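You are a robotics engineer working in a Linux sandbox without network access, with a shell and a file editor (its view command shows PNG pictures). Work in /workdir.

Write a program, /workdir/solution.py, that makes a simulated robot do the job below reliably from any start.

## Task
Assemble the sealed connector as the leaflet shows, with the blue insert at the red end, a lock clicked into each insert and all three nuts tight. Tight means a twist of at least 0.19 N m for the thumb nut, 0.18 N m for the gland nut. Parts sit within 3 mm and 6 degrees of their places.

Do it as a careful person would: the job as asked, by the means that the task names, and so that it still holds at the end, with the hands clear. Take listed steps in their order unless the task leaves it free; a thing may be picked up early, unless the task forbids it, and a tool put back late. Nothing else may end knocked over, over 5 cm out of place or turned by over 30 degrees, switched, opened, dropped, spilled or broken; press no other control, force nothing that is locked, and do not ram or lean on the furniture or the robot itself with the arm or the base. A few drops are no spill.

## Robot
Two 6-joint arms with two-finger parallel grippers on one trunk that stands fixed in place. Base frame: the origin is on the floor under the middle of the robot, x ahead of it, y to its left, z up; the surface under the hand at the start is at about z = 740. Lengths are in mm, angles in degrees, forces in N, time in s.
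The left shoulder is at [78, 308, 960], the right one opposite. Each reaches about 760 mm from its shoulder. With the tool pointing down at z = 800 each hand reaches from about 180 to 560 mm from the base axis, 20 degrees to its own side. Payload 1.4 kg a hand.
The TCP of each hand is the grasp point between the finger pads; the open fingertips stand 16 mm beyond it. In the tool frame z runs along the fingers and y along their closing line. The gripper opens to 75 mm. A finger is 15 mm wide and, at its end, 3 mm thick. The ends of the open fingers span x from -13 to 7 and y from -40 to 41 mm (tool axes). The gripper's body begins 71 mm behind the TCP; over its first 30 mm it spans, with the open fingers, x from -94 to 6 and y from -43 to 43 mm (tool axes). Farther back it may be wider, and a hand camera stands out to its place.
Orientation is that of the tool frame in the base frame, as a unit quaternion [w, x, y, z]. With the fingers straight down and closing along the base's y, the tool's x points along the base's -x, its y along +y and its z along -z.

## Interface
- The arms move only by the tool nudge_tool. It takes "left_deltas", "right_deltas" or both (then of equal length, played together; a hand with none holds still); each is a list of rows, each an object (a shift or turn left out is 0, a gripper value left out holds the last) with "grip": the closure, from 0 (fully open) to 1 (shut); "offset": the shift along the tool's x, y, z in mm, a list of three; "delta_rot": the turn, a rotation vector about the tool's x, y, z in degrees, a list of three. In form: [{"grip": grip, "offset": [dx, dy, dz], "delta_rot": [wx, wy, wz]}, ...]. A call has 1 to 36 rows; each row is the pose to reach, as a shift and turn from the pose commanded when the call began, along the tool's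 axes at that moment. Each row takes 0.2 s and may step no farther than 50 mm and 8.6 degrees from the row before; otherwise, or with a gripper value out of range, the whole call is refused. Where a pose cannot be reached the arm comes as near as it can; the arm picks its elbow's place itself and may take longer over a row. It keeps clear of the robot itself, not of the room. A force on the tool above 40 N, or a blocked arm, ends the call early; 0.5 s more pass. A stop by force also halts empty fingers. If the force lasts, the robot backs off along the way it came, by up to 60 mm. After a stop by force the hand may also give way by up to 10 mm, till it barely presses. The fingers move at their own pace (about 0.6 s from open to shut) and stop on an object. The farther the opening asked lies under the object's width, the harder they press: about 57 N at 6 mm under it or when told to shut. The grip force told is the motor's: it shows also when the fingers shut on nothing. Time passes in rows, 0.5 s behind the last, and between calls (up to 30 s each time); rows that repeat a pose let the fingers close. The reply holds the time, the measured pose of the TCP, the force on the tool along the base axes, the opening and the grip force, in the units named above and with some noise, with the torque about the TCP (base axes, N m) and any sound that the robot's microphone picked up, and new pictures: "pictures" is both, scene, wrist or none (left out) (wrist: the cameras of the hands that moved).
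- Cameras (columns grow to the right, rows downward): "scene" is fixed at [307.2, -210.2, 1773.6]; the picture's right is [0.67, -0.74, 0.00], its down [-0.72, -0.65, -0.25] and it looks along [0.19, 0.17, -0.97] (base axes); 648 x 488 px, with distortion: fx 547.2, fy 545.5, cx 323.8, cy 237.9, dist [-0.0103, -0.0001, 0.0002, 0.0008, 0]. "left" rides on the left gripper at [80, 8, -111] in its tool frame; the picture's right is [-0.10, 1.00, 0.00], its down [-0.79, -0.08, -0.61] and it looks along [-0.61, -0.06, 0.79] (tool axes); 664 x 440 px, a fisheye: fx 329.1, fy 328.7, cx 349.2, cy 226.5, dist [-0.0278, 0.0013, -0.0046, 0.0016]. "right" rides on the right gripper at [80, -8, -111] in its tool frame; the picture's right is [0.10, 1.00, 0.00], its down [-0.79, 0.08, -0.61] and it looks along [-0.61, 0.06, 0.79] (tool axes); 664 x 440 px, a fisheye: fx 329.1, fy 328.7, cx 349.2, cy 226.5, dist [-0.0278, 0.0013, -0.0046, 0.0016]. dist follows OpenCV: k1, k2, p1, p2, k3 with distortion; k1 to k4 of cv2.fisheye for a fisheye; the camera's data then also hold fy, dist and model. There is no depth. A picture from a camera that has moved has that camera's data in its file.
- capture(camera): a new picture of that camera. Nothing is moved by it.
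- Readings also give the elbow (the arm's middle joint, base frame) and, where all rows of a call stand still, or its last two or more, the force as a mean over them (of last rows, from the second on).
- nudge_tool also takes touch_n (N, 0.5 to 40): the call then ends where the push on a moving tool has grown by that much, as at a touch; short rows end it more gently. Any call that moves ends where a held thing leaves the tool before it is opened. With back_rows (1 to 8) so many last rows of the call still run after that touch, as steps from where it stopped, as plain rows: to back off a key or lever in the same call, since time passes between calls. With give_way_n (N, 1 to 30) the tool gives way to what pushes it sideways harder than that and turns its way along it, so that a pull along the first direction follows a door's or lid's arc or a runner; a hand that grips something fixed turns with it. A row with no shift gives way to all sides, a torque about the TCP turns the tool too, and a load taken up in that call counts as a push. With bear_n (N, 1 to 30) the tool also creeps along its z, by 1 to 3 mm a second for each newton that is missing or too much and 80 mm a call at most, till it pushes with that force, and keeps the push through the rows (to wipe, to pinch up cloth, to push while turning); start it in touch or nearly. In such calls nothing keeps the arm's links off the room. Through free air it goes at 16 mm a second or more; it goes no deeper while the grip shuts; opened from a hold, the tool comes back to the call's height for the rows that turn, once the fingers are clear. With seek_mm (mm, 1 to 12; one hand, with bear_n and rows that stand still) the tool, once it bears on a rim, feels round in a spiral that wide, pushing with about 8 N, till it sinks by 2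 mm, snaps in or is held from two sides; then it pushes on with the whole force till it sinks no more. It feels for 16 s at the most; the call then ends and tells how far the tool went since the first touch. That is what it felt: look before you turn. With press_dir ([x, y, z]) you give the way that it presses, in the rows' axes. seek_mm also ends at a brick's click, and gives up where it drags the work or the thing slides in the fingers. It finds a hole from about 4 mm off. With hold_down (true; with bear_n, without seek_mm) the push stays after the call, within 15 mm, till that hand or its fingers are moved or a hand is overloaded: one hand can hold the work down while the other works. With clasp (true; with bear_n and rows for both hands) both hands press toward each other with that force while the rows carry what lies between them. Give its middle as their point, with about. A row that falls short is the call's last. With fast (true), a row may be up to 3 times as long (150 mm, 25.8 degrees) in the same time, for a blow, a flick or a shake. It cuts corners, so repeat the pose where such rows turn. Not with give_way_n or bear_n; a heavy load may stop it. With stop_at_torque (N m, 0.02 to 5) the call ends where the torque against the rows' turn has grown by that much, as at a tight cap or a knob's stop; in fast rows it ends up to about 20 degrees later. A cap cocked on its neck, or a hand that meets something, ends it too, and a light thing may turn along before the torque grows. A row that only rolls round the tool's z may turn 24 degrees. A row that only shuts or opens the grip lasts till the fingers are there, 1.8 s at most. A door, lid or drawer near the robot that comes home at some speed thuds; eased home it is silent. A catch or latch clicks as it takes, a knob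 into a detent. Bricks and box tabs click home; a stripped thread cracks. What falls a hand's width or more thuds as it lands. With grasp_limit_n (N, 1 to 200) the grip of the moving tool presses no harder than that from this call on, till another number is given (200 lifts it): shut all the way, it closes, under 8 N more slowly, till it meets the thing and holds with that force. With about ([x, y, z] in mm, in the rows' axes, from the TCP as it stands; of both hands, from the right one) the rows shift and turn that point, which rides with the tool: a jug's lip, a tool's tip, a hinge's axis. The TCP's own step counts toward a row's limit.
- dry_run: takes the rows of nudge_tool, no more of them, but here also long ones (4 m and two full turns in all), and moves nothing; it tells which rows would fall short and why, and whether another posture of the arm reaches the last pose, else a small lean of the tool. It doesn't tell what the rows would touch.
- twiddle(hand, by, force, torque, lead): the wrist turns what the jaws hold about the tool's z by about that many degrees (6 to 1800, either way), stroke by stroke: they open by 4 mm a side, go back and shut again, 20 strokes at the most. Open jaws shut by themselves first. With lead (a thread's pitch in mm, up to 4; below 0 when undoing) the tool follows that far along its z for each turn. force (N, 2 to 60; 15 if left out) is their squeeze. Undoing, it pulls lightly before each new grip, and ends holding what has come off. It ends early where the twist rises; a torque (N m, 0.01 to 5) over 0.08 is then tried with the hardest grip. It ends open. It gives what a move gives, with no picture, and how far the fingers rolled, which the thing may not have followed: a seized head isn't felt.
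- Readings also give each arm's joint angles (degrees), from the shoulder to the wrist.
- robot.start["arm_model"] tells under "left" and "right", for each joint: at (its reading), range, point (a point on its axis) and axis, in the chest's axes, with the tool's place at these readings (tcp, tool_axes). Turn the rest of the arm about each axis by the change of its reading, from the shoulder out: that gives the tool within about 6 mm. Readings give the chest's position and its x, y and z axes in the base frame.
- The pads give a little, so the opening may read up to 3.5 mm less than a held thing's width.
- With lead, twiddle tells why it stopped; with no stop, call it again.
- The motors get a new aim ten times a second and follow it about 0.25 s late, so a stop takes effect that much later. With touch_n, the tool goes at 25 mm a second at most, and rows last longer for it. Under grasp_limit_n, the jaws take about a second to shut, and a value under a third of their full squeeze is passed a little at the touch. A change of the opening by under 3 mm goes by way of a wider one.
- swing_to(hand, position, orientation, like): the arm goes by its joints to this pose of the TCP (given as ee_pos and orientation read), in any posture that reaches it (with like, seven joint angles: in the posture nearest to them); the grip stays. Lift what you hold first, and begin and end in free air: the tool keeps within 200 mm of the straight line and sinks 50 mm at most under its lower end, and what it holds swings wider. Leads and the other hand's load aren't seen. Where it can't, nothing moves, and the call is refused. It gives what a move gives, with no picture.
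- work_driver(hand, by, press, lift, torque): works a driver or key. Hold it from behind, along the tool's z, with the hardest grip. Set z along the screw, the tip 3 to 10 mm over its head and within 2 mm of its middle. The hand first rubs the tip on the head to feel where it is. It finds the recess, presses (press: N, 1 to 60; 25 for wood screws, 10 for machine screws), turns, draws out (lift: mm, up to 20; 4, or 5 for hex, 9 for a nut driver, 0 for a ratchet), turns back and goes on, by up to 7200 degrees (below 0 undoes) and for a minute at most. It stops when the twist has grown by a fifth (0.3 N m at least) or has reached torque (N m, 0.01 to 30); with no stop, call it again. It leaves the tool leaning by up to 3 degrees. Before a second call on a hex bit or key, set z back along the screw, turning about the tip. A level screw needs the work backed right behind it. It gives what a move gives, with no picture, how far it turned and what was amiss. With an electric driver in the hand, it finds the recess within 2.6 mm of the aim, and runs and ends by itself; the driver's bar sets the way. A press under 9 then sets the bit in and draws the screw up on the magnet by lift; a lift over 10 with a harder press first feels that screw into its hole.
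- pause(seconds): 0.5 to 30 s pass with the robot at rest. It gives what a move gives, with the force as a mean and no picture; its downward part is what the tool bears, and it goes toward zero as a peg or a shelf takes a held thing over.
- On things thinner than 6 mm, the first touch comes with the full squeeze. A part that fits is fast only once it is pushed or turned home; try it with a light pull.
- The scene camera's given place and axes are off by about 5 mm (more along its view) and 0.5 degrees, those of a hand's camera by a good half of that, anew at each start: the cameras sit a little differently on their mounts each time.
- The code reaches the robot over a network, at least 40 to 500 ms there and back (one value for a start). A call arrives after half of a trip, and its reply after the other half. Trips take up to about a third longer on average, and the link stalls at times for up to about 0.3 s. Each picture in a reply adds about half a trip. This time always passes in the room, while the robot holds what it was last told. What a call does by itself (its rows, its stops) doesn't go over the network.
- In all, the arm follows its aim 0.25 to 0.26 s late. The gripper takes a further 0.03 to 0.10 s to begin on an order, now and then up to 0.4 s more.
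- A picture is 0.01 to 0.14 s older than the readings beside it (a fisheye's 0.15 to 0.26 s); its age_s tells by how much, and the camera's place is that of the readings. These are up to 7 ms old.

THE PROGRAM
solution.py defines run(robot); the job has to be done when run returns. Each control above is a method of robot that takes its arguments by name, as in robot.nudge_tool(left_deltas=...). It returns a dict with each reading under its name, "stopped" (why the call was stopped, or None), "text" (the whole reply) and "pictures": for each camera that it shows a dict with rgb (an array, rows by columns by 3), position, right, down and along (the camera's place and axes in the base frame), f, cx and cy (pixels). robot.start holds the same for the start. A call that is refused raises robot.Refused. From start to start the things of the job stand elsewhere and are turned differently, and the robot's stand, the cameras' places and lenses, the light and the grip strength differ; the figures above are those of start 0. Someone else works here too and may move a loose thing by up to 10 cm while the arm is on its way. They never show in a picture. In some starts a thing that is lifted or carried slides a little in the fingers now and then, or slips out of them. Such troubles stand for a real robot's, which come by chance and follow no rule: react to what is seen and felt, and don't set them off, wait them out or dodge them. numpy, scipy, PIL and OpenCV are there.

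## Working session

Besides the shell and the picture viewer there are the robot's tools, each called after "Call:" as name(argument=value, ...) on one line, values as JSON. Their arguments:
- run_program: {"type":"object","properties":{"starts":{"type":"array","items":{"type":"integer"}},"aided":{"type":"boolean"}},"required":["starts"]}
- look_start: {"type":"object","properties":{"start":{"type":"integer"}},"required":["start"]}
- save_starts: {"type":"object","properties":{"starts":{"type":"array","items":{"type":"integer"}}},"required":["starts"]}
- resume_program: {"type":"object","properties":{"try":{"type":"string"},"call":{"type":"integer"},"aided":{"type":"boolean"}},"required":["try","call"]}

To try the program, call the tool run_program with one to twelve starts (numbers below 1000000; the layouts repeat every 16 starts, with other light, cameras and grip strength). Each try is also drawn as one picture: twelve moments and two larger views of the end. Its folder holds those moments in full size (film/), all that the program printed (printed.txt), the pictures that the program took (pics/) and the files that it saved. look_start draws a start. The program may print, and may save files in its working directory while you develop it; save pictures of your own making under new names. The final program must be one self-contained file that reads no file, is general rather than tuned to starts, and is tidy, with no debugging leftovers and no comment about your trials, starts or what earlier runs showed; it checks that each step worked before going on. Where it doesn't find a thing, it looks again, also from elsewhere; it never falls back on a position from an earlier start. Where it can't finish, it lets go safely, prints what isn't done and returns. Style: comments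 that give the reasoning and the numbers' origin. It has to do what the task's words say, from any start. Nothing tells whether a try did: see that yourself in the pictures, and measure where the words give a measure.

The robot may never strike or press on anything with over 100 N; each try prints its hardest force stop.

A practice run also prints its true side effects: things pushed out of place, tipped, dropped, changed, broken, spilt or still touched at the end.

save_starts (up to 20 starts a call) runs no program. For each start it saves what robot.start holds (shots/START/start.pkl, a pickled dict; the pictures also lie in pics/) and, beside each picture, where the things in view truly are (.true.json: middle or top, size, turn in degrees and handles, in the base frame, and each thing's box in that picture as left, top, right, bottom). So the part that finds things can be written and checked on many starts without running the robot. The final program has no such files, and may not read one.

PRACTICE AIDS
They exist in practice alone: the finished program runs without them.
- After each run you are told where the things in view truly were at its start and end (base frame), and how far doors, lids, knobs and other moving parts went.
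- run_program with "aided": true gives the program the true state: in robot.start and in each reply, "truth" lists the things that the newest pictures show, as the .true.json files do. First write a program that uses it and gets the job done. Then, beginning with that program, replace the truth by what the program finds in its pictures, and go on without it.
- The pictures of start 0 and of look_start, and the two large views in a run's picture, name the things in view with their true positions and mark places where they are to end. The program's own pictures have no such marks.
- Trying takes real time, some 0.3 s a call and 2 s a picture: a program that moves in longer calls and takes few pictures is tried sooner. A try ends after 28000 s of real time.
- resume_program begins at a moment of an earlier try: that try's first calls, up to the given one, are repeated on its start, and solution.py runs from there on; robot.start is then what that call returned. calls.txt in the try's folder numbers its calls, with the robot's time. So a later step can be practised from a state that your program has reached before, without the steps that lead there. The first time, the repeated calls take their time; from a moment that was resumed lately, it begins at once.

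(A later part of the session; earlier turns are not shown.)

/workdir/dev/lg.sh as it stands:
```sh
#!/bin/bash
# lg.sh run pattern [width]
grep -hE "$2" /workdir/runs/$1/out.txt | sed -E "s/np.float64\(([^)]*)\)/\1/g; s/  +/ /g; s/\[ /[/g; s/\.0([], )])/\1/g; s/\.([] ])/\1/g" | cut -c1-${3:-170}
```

Call:
run_program(starts=[8,0,4,1,3,6], aided=true)

```text
start 8: the program ran to its end; ended at 1433 s after 677 calls; force stops 0; side effects: gland nut is still touched; picture: runs/031_start8/film.png
truly, at the start (base frame, mm): connector shell middle [545.0, -7.0, 780.0], turned 1.0 degrees; blue contact insert middle [496.0, 111.0, 758.0], turned -90.0 degrees; white contact insert middle [411.0, 98.0, 758.0], turned -149.0 degrees; green contact insert middle [513.0, 152.0, 758.0], turned -122.0 degrees; yellow contact insert middle [505.0, 61.0, 758.0], turned -19.0 degrees; gasket middle [284.0, 66.0, 742.0], turned 91.0 degrees; connector hood middle [526.0, -120.0, 768.0], turned 28.0 degrees; insert lock middle [373.0, 144.0, 750.0], turned 93.0 degrees; insert lock middle [402.0, 201.0, 750.0], turned -144.0 degrees; insert lock middle [515.0, 203.0, 750.0], turned -24.0 degrees; insert lock middle [626.0, 246.0, 750.0], turned -169.0 degrees; thumb nut middle [413.0, -94.0, 747.0], turned -116.0 degrees; thumb nut middle [414.0, -4.0, 747.0], turned -55.0 degrees; gland nut middle [384.0, -148.0, 749.0], turned -97.0 degrees; clothes peg middle [350.0, 480.0, 745.0], turned -10.0 degrees; gasket rest middle [353.0, 35.0, 746.0], turned -90.0 degrees
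truly, at the end (base frame, mm): connector shell middle [360.0, -113.0, 780.0], turned -48.0 degrees; blue contact insert middle [336.0, -86.0, 764.0], turned -48.0 degrees; white contact insert middle [352.0, -104.0, 764.0], turned 132.0 degrees; green contact insert middle [368.0, -122.0, 764.0], turned 132.0 degrees; yellow contact insert middle [384.0, -140.0, 764.0], turned 132.0 degrees; gasket middle [360.0, -113.0, 758.0], turned -49.0 degrees; connector hood middle [359.0, -112.0, 789.0], turned -48.0 degrees; insert lock middle [336.0, -86.0, 782.0], turned 132.0 degrees; insert lock middle [352.0, -104.0, 782.0], turned 132.0 degrees; insert lock middle [368.0, -122.0, 782.0], turned -49.0 degrees; insert lock middle [384.0, -140.0, 782.0], turned 133.0 degrees; thumb nut middle [317.0, -65.0, 814.0], turned -58.0 degrees; thumb nut middle [403.0, -160.0, 814.0], turned -95.0 degrees; gland nut middle [277.0, -428.0, 975.0], turned -73.0 degrees; peg tub middle [350.0, 355.0, 760.0], turned -90.0 degrees; clothes peg middle [350.0, 480.0, 745.0], turned -10.0 degrees
fit the gland nut: the gland nut does not go down
fit the gland nut: the right arm was stopped on its way
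fit the gland nut: the right arm was stopped on its way
fit the gland nut: the right arm was stopped on its way
fit the gland nut: the right arm was stopped on its way
fit the gland nut: the right arm was stopped on its way
the right arm was stopped on its way
Not done: fit the gland nut; tighten the gland nut

start 0: the program ran to its end; ended at 1720 s after 1003 calls; force stops 0; side effects: none; picture: runs/031_start0/film.png
truly, at the start (base frame, mm): connector shell middle [583.0, -84.0, 780.0], turned 71.0 degrees; blue contact insert middle [692.0, 17.0, 758.0], turned 180.0 degrees; white contact insert middle [359.0, 72.0, 758.0], turned -51.0 degrees; green contact insert middle [676.0, 118.0, 758.0], turned 74.0 degrees; yellow contact insert middle [388.0, 28.0, 758.0], turned -97.0 degrees; gasket middle [420.0, -117.0, 749.0], turned 16.0 degrees; connector hood middle [522.0, -284.0, 768.0], turned 87.0 degrees; insert lock middle [455.0, 111.0, 757.0], turned 5.0 degrees; insert lock middle [557.0, 209.0, 750.0], turned -104.0 degrees; insert lock middle [547.0, 118.0, 757.0], turned 5.0 degrees; insert lock middle [637.0, 138.0, 744.0], turned -176.0 degrees; thumb nut middle [387.0, -249.0, 747.0], turned 130.0 degrees; thumb nut middle [408.0, -335.0, 747.0], turned -165.0 degrees; gland nut middle [324.0, -277.0, 749.0], turned 158.0 degrees; gasket rest middle [393.0, -100.0, 746.0], turned -102.0 degrees; clothes peg middle [400.0, 330.0, 745.0], turned -10.0 degrees
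truly, at the end (base frame, mm): connector shell middle [421.0, -272.0, 780.0], turned 90.0 degrees; blue contact insert middle [420.0, -308.0, 764.0], turned -90.0 degrees; white contact insert middle [421.0, -284.0, 764.0], turned -90.0 degrees; green contact insert middle [421.0, -260.0, 764.0], turned 90.0 degrees; yellow contact insert middle [421.0, -236.0, 764.0], turned -90.0 degrees; gasket middle [418.0, -118.0, 749.0], turned 16.0 degrees; connector hood middle [522.0, -284.0, 768.0], turned 87.0 degrees; insert lock middle [420.0, -308.0, 782.0], turned -91.0 degrees; insert lock middle [421.0, -260.0, 782.0], turned 90.0 degrees; insert lock middle [421.0, -284.0, 782.0], turned -91.0 degrees; insert lock middle [356.0, 1.0, 744.0], turned 135.0 degrees; thumb nut middle [342.0, -64.0, 747.0], turned 174.0 degrees; thumb nut middle [331.0, -211.0, 747.0], turned 100.0 degrees; gland nut middle [324.0, -277.0, 749.0], turned 158.0 degrees; clothes peg middle [400.0, 330.0, 745.0], turned -10.0 degrees; peg tub middle [400.0, 205.0, 760.0], turned -90.0 degrees
fit the lock: no good grip on the lock was found
fit the lock: the fingers did not close on the lock
fit the lock: the fingers did not close on the lock
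fit the lock: no good grip on the lock was found
fit the lock: no good grip on the lock was found
fit the lock: no good grip on the lock was found
Not done: fit the lock; click the locks home; fit the gasket; fit the hood; fit the thumb nut; tighten the thumb nut; fit the thumb nut; tighten the thumb nut; fit the gland nut; tighten the gland nut

start 4: the program ran to its end; ended at 1705 s after 928 calls; force stops 1, the hardest at 42 N; side effects: none; picture: runs/031_start4/film.png
truly, at the start (base frame, mm): connector shell middle [512.0, -73.0, 780.0], turned 60.0 degrees; blue contact insert middle [535.0, 55.0, 758.0], turned 161.0 degrees; white contact insert middle [495.0, 148.0, 758.0], turned -9.0 degrees; green contact insert middle [603.0, 206.0, 758.0], turned 96.0 degrees; yellow contact insert middle [502.0, 102.0, 758.0], turned 99.0 degrees; gasket middle [369.0, -118.0, 755.0], turned -91.0 degrees; connector hood middle [575.0, -236.0, 768.0], turned -8.0 degrees; insert lock middle [325.0, 255.0, 744.0], turned 95.0 degrees; insert lock middle [531.0, 287.0, 750.0], turned -156.0 degrees; insert lock middle [523.0, 243.0, 744.0], turned -17.0 degrees; insert lock middle [598.0, 155.0, 750.0], turned 93.0 degrees; thumb nut middle [373.0, -130.0, 747.0], turned 152.0 degrees; thumb nut middle [385.0, -205.0, 747.0], turned 180.0 degrees; gland nut middle [290.0, -127.0, 749.0], turned -17.0 degrees; gasket rest middle [353.0, -15.0, 746.0], turned -90.0 degrees; clothes peg middle [350.0, 430.0, 745.0], turned -10.0 degrees
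truly, at the end (base frame, mm): connector shell middle [451.0, -168.0, 780.0], turned 104.0 degrees; blue contact insert middle [459.0, -203.0, 764.0], turned -76.0 degrees; white contact insert middle [454.0, -180.0, 764.0], turned 104.0 degrees; green contact insert middle [448.0, -157.0, 764.0], turned 104.0 degrees; yellow contact insert middle [442.0, -133.0, 764.0], turned 104.0 degrees; gasket middle [369.0, -118.0, 755.0], turned -91.0 degrees; connector hood middle [342.0, 96.0, 768.0], turned 0.0 degrees; insert lock middle [307.0, 0.0, 744.0], turned -178.0 degrees; insert lock middle [459.0, -203.0, 782.0], turned 104.0 degrees; insert lock middle [326.0, -228.0, 744.0], turned -76.0 degrees; insert lock middle [454.0, -180.0, 782.0], turned -76.0 degrees; thumb nut middle [373.0, -130.0, 747.0], turned 152.0 degrees; thumb nut middle [385.0, -205.0, 747.0], turned 180.0 degrees; gland nut middle [289.0, -130.0, 749.0], turned -14.0 degrees; clothes peg middle [350.0, 430.0, 745.0], turned -10.0 degrees; peg tub middle [350.0, 307.0, 760.0], turned -91.0 degrees
fit the white insert: the right arm was stopped on its way
fit the white insert: the fingers did not close on the white insert
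fit the white insert: the white insert has slipped
fit the white insert: the right arm was stopped on its way
fit the white insert: the fingers did not close on the white insert
fit the lock: the fingers did not close on the lock
fit the lock: the fingers did not close on the lock
fit the lock: the fingers did not close on the lock
fit the lock: the fingers did not close on the lock
fit the lock: the fingers did not close on the lock
fit the lock: no good grip on the lock was found
fit the lock: no good grip on the lock was found
Not done: fit the lock; fit the lock; click the locks home; fit the gasket; fit the hood; fit the thumb nut; tighten the thumb nut; fit the thumb nut; tighten the thumb nut; fit the gland nut; tighten the gland nut

start 1: the program ran to its end; ended at 1559 s after 596 calls; force stops 0; side effects: none; picture: runs/031_start1/film.png
truly, at the start (base frame, mm): connector shell middle [527.0, 37.0, 780.0], turned -164.0 degrees; blue contact insert middle [592.0, 123.0, 758.0], turned -113.0 degrees; white contact insert middle [309.0, 193.0, 758.0], turned 179.0 degrees; green contact insert middle [520.0, 168.0, 758.0], turned 81.0 degrees; yellow contact insert middle [374.0, 173.0, 758.0], turned -79.0 degrees; gasket middle [333.0, 88.0, 745.0], turned 22.0 degrees; connector hood middle [518.0, -129.0, 768.0], turned 88.0 degrees; insert lock middle [422.0, 168.0, 750.0], turned 99.0 degrees; insert lock middle [352.0, 216.0, 750.0], turned 29.0 degrees; insert lock middle [465.0, 319.0, 750.0], turned 168.0 degrees; insert lock middle [634.0, 268.0, 750.0], turned 60.0 degrees; thumb nut middle [455.0, -57.0, 747.0], turned -134.0 degrees; thumb nut middle [393.0, -93.0, 747.0], turned -33.0 degrees; gland nut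 middle [315.0, -122.0, 749.0], turned -80.0 degrees; gasket rest middle [353.0, 35.0, 746.0], turned -90.0 degrees; peg tub middle [350.0, 355.0, 760.0], turned -90.0 degrees
truly, at the end (base frame, mm): connector shell middle [370.0, -157.0, 780.0], turned 177.0 degrees; blue contact insert middle [405.0, -159.0, 764.0], turned 177.0 degrees; white contact insert middle [382.0, -158.0, 764.0], turned -3.0 degrees; green contact insert middle [358.0, -157.0, 764.0], turned -4.0 degrees; yellow contact insert middle [334.0, -155.0, 764.0], turned 177.0 degrees; gasket middle [333.0, 88.0, 745.0], turned 22.0 degrees; connector hood middle [518.0, -129.0, 768.0], turned 88.0 degrees; insert lock middle [382.0, -158.0, 782.0], turned -2.0 degrees; insert lock middle [405.0, -159.0, 782.0], turned 177.0 degrees; insert lock middle [358.0, -157.0, 782.0], turned 177.0 degrees; insert lock middle [359.0, -91.0, 752.0], turned 60.0 degrees; thumb nut middle [455.0, -57.0, 747.0], turned -134.0 degrees; thumb nut middle [394.0, -62.0, 747.0], turned -52.0 degrees; gland nut middle [305.0, -63.0, 749.0], turned -73.0 degrees; peg tub middle [350.0, 355.0, 760.0], turned -90.0 degrees; clothes peg middle [350.0, 480.0, 745.0], turned -10.0 degrees
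fit the lock: the shell is not where it was
fit the lock: the lock does not go in
fit the lock: the lock does not go in
fit the lock: no lock was found
fit the lock: no lock was found
fit the lock: no lock was found
fit the lock: no lock was found
fit the lock: no lock was found
Not done: fit the lock; click the locks home; fit the gasket; fit the hood; fit the thumb nut; tighten the thumb nut; fit the thumb nut; tighten the thumb nut; fit the gland nut; tighten the gland nut

start 3: the program ran to its end; ended at 1752 s after 853 calls; force stops 0; side effects: none; picture: runs/031_start3/film.png
truly, at the start (base frame, mm): connector shell middle [537.0, -47.0, 780.0], turned -149.0 degrees; blue contact insert middle [610.0, 99.0, 758.0], turned -80.0 degrees; white contact insert middle [287.0, 96.0, 758.0], turned 84.0 degrees; green contact insert middle [616.0, 164.0, 758.0], turned 37.0 degrees; yellow contact insert middle [489.0, 138.0, 758.0], turned -110.0 degrees; gasket middle [488.0, 79.0, 742.0], turned -180.0 degrees; connector hood middle [544.0, -193.0, 768.0], turned 178.0 degrees; insert lock middle [273.0, 222.0, 750.0], turned 34.0 degrees; insert lock middle [472.0, 314.0, 750.0], turned 22.0 degrees; insert lock middle [453.0, 273.0, 750.0], turned 89.0 degrees; insert lock middle [607.0, 209.0, 750.0], turned -62.0 degrees; thumb nut middle [409.0, -77.0, 747.0], turned 179.0 degrees; thumb nut middle [342.0, -148.0, 747.0], turned 135.0 degrees; gland nut middle [365.0, -230.0, 749.0], turned -76.0 degrees; peg tub middle [350.0, 305.0, 760.0], turned -90.0 degrees; lock rack middle [460.0, 207.0, 748.0], turned -90.0 degrees
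truly, at the end (base frame, mm): connector shell middle [299.0, -16.0, 780.0], turned -94.0 degrees; blue contact insert middle [302.0, 20.0, 764.0], turned -94.0 degrees; white contact insert middle [301.0, -4.0, 764.0], turned 85.0 degrees; green contact insert middle [299.0, -28.0, 764.0], turned 86.0 degrees; yellow contact insert middle [297.0, -52.0, 764.0], turned 86.0 degrees; gasket middle [300.0, -15.0, 758.0], turned 86.0 degrees; connector hood middle [299.0, -16.0, 789.0], turned -94.0 degrees; insert lock middle [299.0, -28.0, 782.0], turned -94.0 degrees; insert lock middle [302.0, 20.0, 782.0], turned -95.0 degrees; insert lock middle [301.0, -4.0, 782.0], turned 85.0 degrees; insert lock middle [297.0, -52.0, 782.0], turned -95.0 degrees; thumb nut middle [304.0, 48.0, 814.0], turned 84.0 degrees; thumb nut middle [295.0, -79.0, 814.0], turned 118.0 degrees; gland nut middle [299.0, -16.0, 817.0], turned -91.0 degrees; clothes peg middle [350.0, 430.0, 745.0], turned -10.0 degrees; peg tub middle [350.0, 305.0, 760.0], turned -90.0 degrees
fit the gasket: the right arm was stopped on its way
The connector is assembled and its nuts are tight.

start 6: the program ran to its end; ended at 1795 s after 946 calls; force stops 0; side effects: hood nut is still touched; picture: runs/031_start6/film.png
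truly, at the start (base frame, mm): connector shell middle [554.0, -58.0, 780.0], turned -148.0 degrees; blue contact insert middle [509.0, 53.0, 758.0], turned 32.0 degrees; white contact insert middle [353.0, 47.0, 758.0], turned 5.0 degrees; green contact insert middle [570.0, 70.0, 758.0], turned -101.0 degrees; yellow contact insert middle [414.0, 86.0, 758.0], turned -62.0 degrees; gasket middle [331.0, -131.0, 750.0], turned 16.0 degrees; connector hood middle [564.0, -204.0, 768.0], turned 19.0 degrees; insert lock middle [296.0, 76.0, 750.0], turned 22.0 degrees; insert lock middle [453.0, 239.0, 750.0], turned 173.0 degrees; insert lock middle [483.0, 157.0, 757.0], turned 0.0 degrees; insert lock middle [480.0, 106.0, 750.0], turned 43.0 degrees; thumb nut middle [426.0, -56.0, 747.0], turned -86.0 degrees; thumb nut middle [400.0, -229.0, 747.0], turned -118.0 degrees; gland nut middle [321.0, -244.0, 749.0], turned -82.0 degrees; gasket rest middle [351.0, -74.0, 746.0], turned -92.0 degrees; clothes peg middle [350.0, 380.0, 745.0], turned -10.0 degrees
truly, at the end (base frame, mm): connector shell middle [297.0, 17.0, 780.0], turned -94.0 degrees; blue contact insert middle [299.0, 53.0, 764.0], turned -94.0 degrees; white contact insert middle [298.0, 30.0, 764.0], turned 86.0 degrees; green contact insert middle [296.0, 6.0, 764.0], turned 86.0 degrees; yellow contact insert middle [294.0, -18.0, 764.0], turned 86.0 degrees; gasket middle [297.0, 17.0, 758.0], turned 86.0 degrees; connector hood middle [297.0, 17.0, 789.0], turned 86.0 degrees; insert lock middle [299.0, 53.0, 782.0], turned 86.0 degrees; insert lock middle [298.0, 30.0, 782.0], turned 87.0 degrees; insert lock middle [294.0, -18.0, 782.0], turned -93.0 degrees; insert lock middle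 [296.0, 6.0, 782.0], turned -94.0 degrees; thumb nut middle [271.0, -425.0, 973.0], turned -111.0 degrees; thumb nut middle [301.0, 81.0, 814.0], turned -109.0 degrees; gland nut middle [321.0, -244.0, 749.0], turned -82.0 degrees; clothes peg middle [350.0, 380.0, 745.0], turned -10.0 degrees; peg tub middle [350.0, 255.0, 760.0], turned -90.0 degrees
fit the green insert: no good grip on the green insert was found
fit the green insert: no good grip on the green insert was found
fit the green insert: the fingers did not close on the green insert
fit the green insert: the fingers did not close on the green insert
fit the thumb nut: the thumb nut does not go down
fit the thumb nut: the right arm was stopped on its way
fit the thumb nut: the right arm was stopped on its way
fit the thumb nut: the right arm was stopped on its way
fit the thumb nut: the right arm was stopped on its way
fit the thumb nut: the right arm was stopped on its way
the right arm was stopped on its way
Not done: fit the thumb nut; tighten the thumb nut; fit the gland nut; tighten the gland nut
```

```bash
cd /workdir/dev; for s in 8 6; do n=$(grep -n "does not go down" ../runs/031_start$s/out.txt | head -1 | cut -d: -f1); sed -n "$((n-17)),$((n+9))p" ../runs/031_start$s/out.txt | grep -v "view" > ../runs/031_start$s/o2; mkdir -p ../runs/tmp; cp ../runs/031_start$s/o2 ../runs/tmp/out.txt; ./lg.sh tmp . 330; echo; done
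```

```text
[648] HAND 0.62 0.64 144 [0.2 -0.1 -0.4] [-0.3 -0.1 0.1] 32.2
[648] SHELL 0.73 576 [-0.7 1.3 -1.1 0.1 -1.1 -0.1] [353 -113] -48
[649] r 6 at [353.7 -111.3 838.4] err [-0.1 0.4 -0.7 -0.4 0 -0.4] F [-1 -0.4 0.2] w 32.2 
[649] HAND 0.61 0.62 144 [0.1 0 -0.3] [-0.1 0.5 0 ] 32.2
[649] SHELL 0.76 525 [1.3 0.2 -0.4 -0 0.1 -0 ] [354 -112] -48
[650] r 5 at [355.8 -114.2 838.3] err [0.8 -1.5 -0.2 -0.1 0 0.2] F [-1.1 -0.2 0.5] w 32.2 
[651] r 3 at [355.8 -114 836.5] err [0.8 -1.3 1 -0.2 0 0.1] F [-0.3 -0.6 1.9] w 32.2 
[651] DOWN 78 [1.5 -0.3 79.1] [-0.3 -0.6 1.9]
[652] r 3 at [356 -114.1 835.8] err [1 -1.4 3.3 -0.1 0.1 0.2] F [0.2 -0.4 9.4] w 32.2 
[652] DOWN 75 [1.7 -0.2 78.4] [0.2 -0.4 9.4]
[653] r 2 at [356.1 -113.9 835.7] err [0.1 0.1 -0.1 1 -0.6 0.8] F [-0.3 -0.6 8.7] w 32.2 {'bear_n': 8, 'seek_mm': 4, 'press_dir': [0.2872830945929395, -0.022093540264343858, 0.9575908829138319]} the right tool went since the first touch: [0.1, 0.7, 0]
[653] SEEK [1.5 0.3 78.3] [-0.3 -0.6 8.7]
[654] r 2 at [356.1 -113.2 835.7] err [0 0.7 0.1 -0.1 0.5 -0 ] F [-0.3 -0.3 8.7] w 32.2 {'bear_n': 8, 'seek_mm': 4, 'press_dir': [0.30431133758932355, -0.032154733996447915, 0.9520297699632163]} the right tool went since the first touch: [0.1, 0.7, -0.1]
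[654] SEEK [0.9 0.6 78.3] [-0.3 -0.3 8.7]
[655] r 3 at [354.3 -115 849.6] err [-1.8 -1.8 -4.9 -0.4 0.4 -0.6] F [0 0.2 -1.3] w 32.2 
[655] SETBACK fit the gland nut the gland nut does not go down
[656] r 9 at [366.7 -95.2 872.2] err [-0.3 -0.9 3.1 -0.4 -0.5 -0.3] F [-0.5 0.3 0.7] w 32.2 
[656] CONFIRM shell 0.8 [-1.5 -3.4 1.4 -0.2 -0.4 0.3] TRUE [360, -113, 780] yaw -48 tilt 0 foot 740.0
[657] r 18 at [314.4 20.8 871.2] err [-0.4 -1.4 -1.9 -0.2 -0.1 -0.1] F [1.5 2.2 -0.2] w 32.2 
[658] r 8 at [299.5 46.6 853.4] err [-0.7 -3 55.2 -1.7 0 -6.8] F [0 -0.2 0.8] w 32.2 right hand out of reach, approached as far as the arm can: row 5 (row 5: joint 6 at its end (1 is at the shoulder); short by 20 mm and 3 degrees)
[658] SETBACK fit the gland nut the right arm was stopped on its way
[659] r 18 at [358.3 -85 879.4] err [0 2 0.2 0.1 -0.1 0.5] F [1.8 1.9 1.2] w 32.2 
[660] r 5 at [364.1 -93.8 870.9] err [0.4 1.5 1.8 0.2 0.2 0.4] F [-0.5 0.6 0.8] w 32.2 

[925] SHELL 0.72 504 [0.9 2.1 -2.1 -0.1 -0.2 -0.3] [298 17] -94
[926] r 6 at [295.5 -48.9 843.7] err [-0.4 0.3 -0.9 -0.1 -0.3 0.2] F [-0.3 0 -0 ] w 23.2 
[926] HAND 0.97 0.97 56 [0.1 0 -0.1] [-0 0.1 0 ] 23.2
[926] SHELL 0.72 466 [-0.1 0 -0.2 -0 0.2 0.1] [300 16] -94
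[927] r 5 at [296.9 -49.2 844.4] err [0.7 0.2 0.2 -0 0 0 ] F [-0.5 1.2 1.3] w 23.2 
[928] r 3 at [296.8 -49.5 841.9] err [0.7 -0.1 0.8 -0.1 0.2 0 ] F [-1.1 -0.7 0 ] w 23.2 
[928] DOWN 81.5 [64 0.6 82.3] [-1.1 -0.7 0 ]
[929] r 3 at [296.8 -48.5 840.1] err [0.7 0.8 2 -0 0 0 ] F [-1.8 -1.1 0.8] w 23.2 
[929] DOWN 78.5 [63.1 0.6 80.5] [-1.8 -1.1 0.8]
[930] r 3 at [297.3 -49 839.4] err [1.3 0.3 4.3 -0.1 0.2 0 ] F [0.3 -0.5 11.2] w 23.2 
[930] DOWN 75.5 [63.6 1.1 79.8] [0.3 -0.5 11.2]
[931] r 2 at [296.2 -47.5 839.6] err [-1.1 1.5 0.2 0.1 -0.1 -0 ] F [-0.1 -0.7 8.5] w 23.2 {'bear_n': 8, 'seek_mm': 4, 'press_dir': [0.19556063718553832, -0.06772146636519376, 0.9783505712048899]} the right tool went since the first touch: [0.1, 0.6, 0]
[931] SEEK [62.1 -0.1 80 ] [-0.1 -0.7 8.5]
[932] r 2 at [296.7 -47.8 839.7] err [0.5 -0.3 0.1 0.5 -0.1 -0.1] F [-0 -0.5 8.3] w 23.2 {'bear_n': 8, 'seek_mm': 4, 'press_dir': [0.19729460187719605, -0.06679937760190499, 0.9780657867557359]} the right tool went since the first touch: [0, 0.4, 0]
[932] SEEK [62.3 0.5 80.1] [-0 -0.5 8.3]
[933] r 3 at [295.8 -48.1 855.9] err [-0.9 -0.3 -4.2 -0.5 0.4 0 ] F [0.8 -0.4 -1.9] w 23.2 
[933] SETBACK fit the thumb nut the thumb nut does not go down
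[934] r 8 at [298.9 28.2 867 ] err [-0.3 -0.5 1.4 0.3 0.1 0.3] F [0.2 0.4 -0.5] w 23.2 
[934] CONFIRM shell 0.74 [1.9 -2.4 2.1 0.1 -0.3 0.2] TRUE [297, 17, 780] yaw -94 tilt 0 foot 740.0
[935] r 18 at [375.8 -284.6 868.1] err [-14.9 -14.1 69.4 -5 2.5 -28.3] F [-1 -0.3 -0.8] w 23.2 right hand out of reach, approached as far as the arm can: row 15 (row 15: joint 6 at its end (1 is at the shoulder); short by 14 mm and 5 degrees)
[935] SETBACK fit the thumb nut the right arm was stopped on its way
[936] r 16 at [296.7 28 868.4] err [-0.1 0.9 1.3 0.2 0.3 0.3] F [-1.7 -2.1 -0.5] w 23.2 
[936] CONFIRM shell 0.74 [0.1 0.7 0.5 0.2 0.1 -0 ] TRUE [297, 17, 780] yaw -94 tilt 0 foot 740.0
[937] r 18 at [366.5 -284.5 869.7] err [-14.1 -14.1 71 -4.7 2.3 -28.2] F [0.8 0.4 -0.5] w 23.2 right hand out of reach, approached as far as the arm can: row 15 (row 15: joint 6 at its end (1 is at the shoulder); short by 14 mm and 5 degrees)
```

```bash
cd /workdir; ls; wc src/*; ls tries 2>/dev/null | tail -20
```

```text
dev
pics
runs
shots
solution.py
src
start0
  103   397  2516 src/a_geom.py
  177  1147  8973 src/b_arm.py
  127   680  5504 src/c_model.py
   95   888  6068 src/d_parts.py
  259  1710 13620 src/e_view.py
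   83   537  4259 src/f_calib.py
  218  1446 11019 src/g_find.py
  107   617  4667 src/h_plan.py
  142   859  7230 src/i_look.py
  224  1361 11479 src/j_carry.py
  366  2334 19371 src/k_job.py
   32   181  1667 src/z_dbg.py
 1933 12157 96373 total
```

```bash
cd /workdir; cat src/a_geom.py src/b_arm.py
```

```text
import collections
import contextlib
import copy
import functools
import itertools
import math

import cv2
import numpy as np
from scipy.optimize import least_squares
from scipy.spatial import ConvexHull

TABLE = 740.0   # height of the work surface in the base frame, from the task


class Setback(Exception):
    """A step did not work; the job looks again and tries once more."""


# ---------------------------------------------------------------- geometry
# Poses are 4 x 4 matrices; lengths are in mm and angles in degrees.

def rot(*vector):
    return cv2.Rodrigues(np.radians(np.array(vector, float).ravel()))[0]


def rotvec(R):
    """The rotation vector of R, by way of the quaternion, which stays exact near a half turn."""
    (a, b, c), (d, e, f), (g, h, i) = R[:3, :3]
    K = np.array([[1 + a + e + i, h - f, c - g, d - b], [h - f, 1 + a - e - i, b + d, c + g],
                  [c - g, b + d, 1 - a + e - i, f + h], [d - b, c + g, f + h, 1 - a - e + i]])
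    q = K[K.diagonal().argmax()]
    q = q if q[0] >= 0 else -q
    size = norm(q[1:])
    return q[1:] * (math.degrees(2 * math.atan2(size, q[0])) / max(size, 1e-12))


def norm(v):
    return math.sqrt(float(np.dot(v, v)))


def frame(R=None, p=(0, 0, 0)):
    T = np.eye(4)
    if R is not None:
        T[:3, :3] = R
    T[:3, 3] = p
    return T


def shift(x, y, z):
    return frame(None, (x, y, z))


def turn(x, y, z):
    return frame(rot(x, y, z))


def inv(T):
    return frame(T[:3, :3].T, -T[:3, :3].T @ T[:3, 3])


def apply(T, points):
    return np.asarray(points, float) @ T[:3, :3].T + T[:3, 3]


def twist(x):
    return frame(rot(x[3:]), x[:3])


def untwist(T):
    return np.r_[T[:3, 3], rotvec(T)]


def gap(A, B):
    """Distance and angle between two poses."""
    return norm(A[:3, 3] - B[:3, 3]), norm(rotvec(A[:3, :3].T @ B[:3, :3]))


def between(A, B, share):
    R = A[:3, :3] @ rot(share * rotvec(A[:3, :3].T @ B[:3, :3]))
    return frame(R, A[:3, 3] + share * (B[:3, 3] - A[:3, 3]))


def raised(T, height):
    return shift(0, 0, height) @ T


def on_table(x, y, yaw):
    return frame(rot(0, 0, yaw), (x, y, TABLE))


def heading(T):
    return math.degrees(math.atan2(T[1, 0], T[0, 0]))


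def lean(T):
    return math.degrees(math.acos(min(1.0, max(-1.0, T[2, 2]))))


def downward(yaw, pitch=0.0, roll=0.0):
    """Tool orientation with the fingers down; a positive pitch points them away from the camera."""
    return rot(0, 0, yaw) @ rot(0, -pitch, 0) @ rot(roll, 0, 0) @ np.diag([-1.0, 1.0, -1.0])


# ---------------------------------------------------------------- arms
# Link lengths, worked out from robot.start["arm_model"]: first axis to shoulder, upper arm,
# forearm, wrist link, and the TCP as seen from where the last two axes cross.
SHOULDER, UPPER_ARM, FOREARM, WRIST = 20.0, 264.0, 252.3, 74.0
TCP_OFFSET = np.array([44.0, 0.0, 166.3])
ELBOW_ZERO = 13.76   # the elbow's reading with the arm straight
JOINTS = [0, 1, 3, 4, 5, 6]   # the third of the seven readings is a dummy
# What dry_run keeps the hand out of: the front (x) and top (z) of the robot's stand, and the
# radius of an arm's own foot.
STAND, COLUMN = (168.0, 880.0), 70.0


class Arm:
    """One arm. Its poses are true ones: the readings, corrected by the errors that calibration finds.

    errors: six joint offsets, a shift of the whole arm, and a twist of the hand on its wrist.
    mount: the camera's pose in the hand.
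    """

    def __init__(self, robot, side):
        self.robot, self.side = robot, side
        self.sign = 1 if side == "right" else -1
        model = robot.start["arm_model"][side]
        self.base = np.array(robot.start["chest position"]) + [*model["point"][0][:2], 0.0]
        self.low, self.high = np.array(model["range"])[JOINTS].T
        self.clicks, self.table_colour = 0, None
        self.correct(np.zeros(15))
        self.read(robot.start)
        self.aim = self.reading
        self.mount = inv(self.reading) @ camera_frame(robot.start["pictures"][side])

    def correct(self, errors):
        self.errors = errors
        self.before, self.after = shift(*errors[6:9]), twist(errors[9:])
        self.undo = inv(self.before), inv(self.after)

    def forward(self, q):
        s = self.sign
        T = frame(rot(0, 0, s * q[0]), self.base) @ frame(rot(0, q[1], 0), (SHOULDER, 0, 0))
        T = T @ frame(rot(0, q[2] - ELBOW_ZERO, 0), (0, 0, UPPER_ARM))
        T = T @ frame(rot(0, q[3] + ELBOW_ZERO, 0), (0, 0, FOREARM))
        T = T @ frame(rot(s * (q[4] - 90), 0, 0), (0, 0, WRIST))
        return T @ turn(0, 0, s * q[5]) @ frame(None, TCP_OFFSET)

    def inverse(self, T):
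        """Joint angles for a tool pose (elbow up), and how much farther the arm could stretch."""
        wx, wy, wz = T[:3, 3] - T[:3, :3] @ TCP_OFFSET - self.base
        (xx, _, zx), (xy, _, zy), (xz, _, zz) = T[:3, :3].tolist()
        swing = math.atan2(wy, wx)
        c, s = math.cos(swing), math.sin(swing)
        out = math.asin(max(-1.0, min(1.0, zy * c - zx * s)))
        link = math.atan2(zx * c + zy * s, zz) % math.tau
        r = math.hypot(wx, wy) - SHOULDER - WRIST * math.sin(link)
        h = wz - WRIST * math.cos(link)
        span = math.hypot(r, h)
        cosine = (span ** 2 - UPPER_ARM ** 2 - FOREARM ** 2) / (2 * UPPER_ARM * FOREARM)
        bend = math.acos(max(-1.0, min(1.0, cosine)))
        upper = math.atan2(r, h) - math.atan2(FOREARM * math.sin(bend),
                                              UPPER_ARM + FOREARM * math.cos(bend))
        roll = math.atan2((xy * c - xx * s) / max(math.cos(out), 1e-6),
                          (xx * c + xy * s) * math.cos(link) - xz * math.sin(link))
        q = np.degrees([self.sign * swing, upper, bend, link - upper - bend,
                        math.pi / 2 - self.sign * out, self.sign * roll])
        return q + [0, 0, ELBOW_ZERO, -ELBOW_ZERO, 0, 0], UPPER_ARM + FOREARM - span

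    def place_of(self, q):
        """Where the hand truly is when the motors read q."""
        return self.before @ self.forward(q + self.errors[:6]) @ self.after

    def joints(self, T):
        q, stretch = self.inverse(self.undo[0] @ T @ self.undo[1])
        return q - self.errors[:6], stretch

    def slack(self, T):
        """Least room left at T: mm of stretch or to the robot, degrees to a joint's end."""
        q, stretch = self.joints(T)
        slack = min(stretch, (q - self.low).min(), (self.high - q).min())
        if T[0, 3] > 400:
            return slack
        x, y, z = apply(T, HAND_BULK).T
        return min(slack, np.maximum(x - STAND[0], z - STAND[1]).min(),
                   np.hypot(x - self.base[0], y - self.base[1]).min() - COLUMN)

    def within_reach(self, T):
        """T or a pose near it: drawn in where the arm is too short, and off the joints' ends."""
        while self.joints(T)[1] < 2 and norm((self.base - T[:3, 3])[:2]) > 250:
            T = shift(*(self.base - T[:3, 3]) * [0.01, 0.01, 0]) @ T
        return self.place_of(np.clip(self.joints(T)[0], self.low + 2, self.high - 2))

    def true_pose(self, reading):
        return self.place_of(self.inverse(reading)[0])

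    def as_read(self, T):
        return self.forward(self.joints(T)[0])

    @property
    def pose(self):
        return self.true_pose(self.reading)

    def read(self, reply):
        w, x, y, z = reply[self.side + "_orientation"]
        size = math.sqrt(x * x + y * y + z * z)
        R = rot(np.array([x, y, z]) / size * math.degrees(2 * math.atan2(size, w)))
        self.reading = frame(R, reply[self.side + "_ee_pos"])
        self.opening = reply[self.side + "_grip_width"]
        self.force = np.array(reply.get(self.side + "_mean force", reply[self.side + "_wrist_force"]))
        self.torque = reply[self.side + "_ft_torque"][2]
        heard = "".join(line for line in reply["text"].splitlines() if line.startswith("heard"))
        self.clicks += heard.count("snap") - heard.count("pop")   # a lock takes, or comes undone
        self.reply = reply

    def send(self, poses, opening=None, look=False, **options):
        """Play true poses as rows. Returns whether all were played to their end."""
        rows = []
        for T in poses:
            step = untwist(inv(self.aim) @ self.as_read(T))
            rows.append({"offset": step[:3].tolist(), "delta_rot": step[3:].tolist()})
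            if opening is not None:
                rows[-1]["grip"] = float(np.clip(1 - opening / FULL_OPENING, 0, 1))
        if look:
            options["pictures"] = "wrist"
        self.read(self.robot.nudge_tool(**{self.side + "_deltas": rows}, **options))
        whole = not self.reply["stopped"] and "out of reach" not in self.reply["text"]
        log(self.side[0], len(rows), 'at', self.pose[:3, 3].round(1), 'err', untwist(inv(frame(None, poses[-1][:3, 3])) @ self.pose @ frame(poses[-1][:3, :3].T)).round(1), 'F', self.force.round(1), 'w', self.opening, {k: v for k, v in options.items() if k != 'pictures'} or '', extra(self.reply))  # DBG
        self.aim = self.as_read(poses[-1]) if whole else self.reading
        return whole

    def follow(self, poses, opening=None, look=False, **options):
        """Like send, for any number of poses. A picture lags by up to 0.26 s, so rest before it."""
        poses = list(poses) + [poses[-1]] * look
        while len(poses) > 18:   # 18 rows of 8 degrees stay under a half turn
            if not self.send(poses[:18], opening, **options):
                return False
            poses = poses[18:]
        return self.send(poses, opening, look, **options)

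    def line(self, T, pace=25.0, rest=0, **options):
        """Straight to T, by at most pace mm a row.

        Rows count from the last command, which friction and load keep a little off the hand.
        Counting from the reading instead carries that gap along, and so cancels it.
        """
        self.aim, start = self.reading, self.pose
        distance, angle = gap(start, T)
        count = max(1, math.ceil(max(distance / pace, angle / 7.0)))
        return self.follow([between(start, T, (i + 1) / count) for i in range(count)] + [T] * rest,
                           **options)

    def arc(self, A, B, pace=40.0):
        """Poses from A to B along a straight line in the joints, which is in reach throughout."""
        a, b = self.joints(A)[0], self.joints(B)[0]
        for count in itertools.count(max(1, math.ceil(gap(A, B)[0] / pace))):
            poses = [self.place_of(a + (b - a) * i / count) for i in range(count + 1)]
            steps = np.array([gap(P, Q) for P, Q in zip(poses, poses[1:])])
            if (steps.max(0) <= (pace, 8.0)).all():
                return poses[1:]

    def stay(self, rows=1, **options):
        self.aim = self.reading
        return self.send([self.pose] * rows, **options)

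    def seek(self):
        """Bear on a rim, feel round for the hole and sink into it."""
        down = (inv(self.reading) @ self.as_read(raised(self.pose, -10)))[:3, 3]
        self.stay(2, bear_n=8, seek_mm=4, press_dir=(down / norm(down)).tolist())
        self.aim = self.reading

    def picture(self):
        """What the hand's camera sees now: from the last reply if that holds it, else taken anew."""
        data = self.reply["pictures"].get(self.side) if self.reply is not self.robot.start else None
        if data is None:
            data = self.robot.capture(camera=self.side)["pictures"][self.side]
        view = View(data, self)
        keep(view, self)  # DBG
        return view
```

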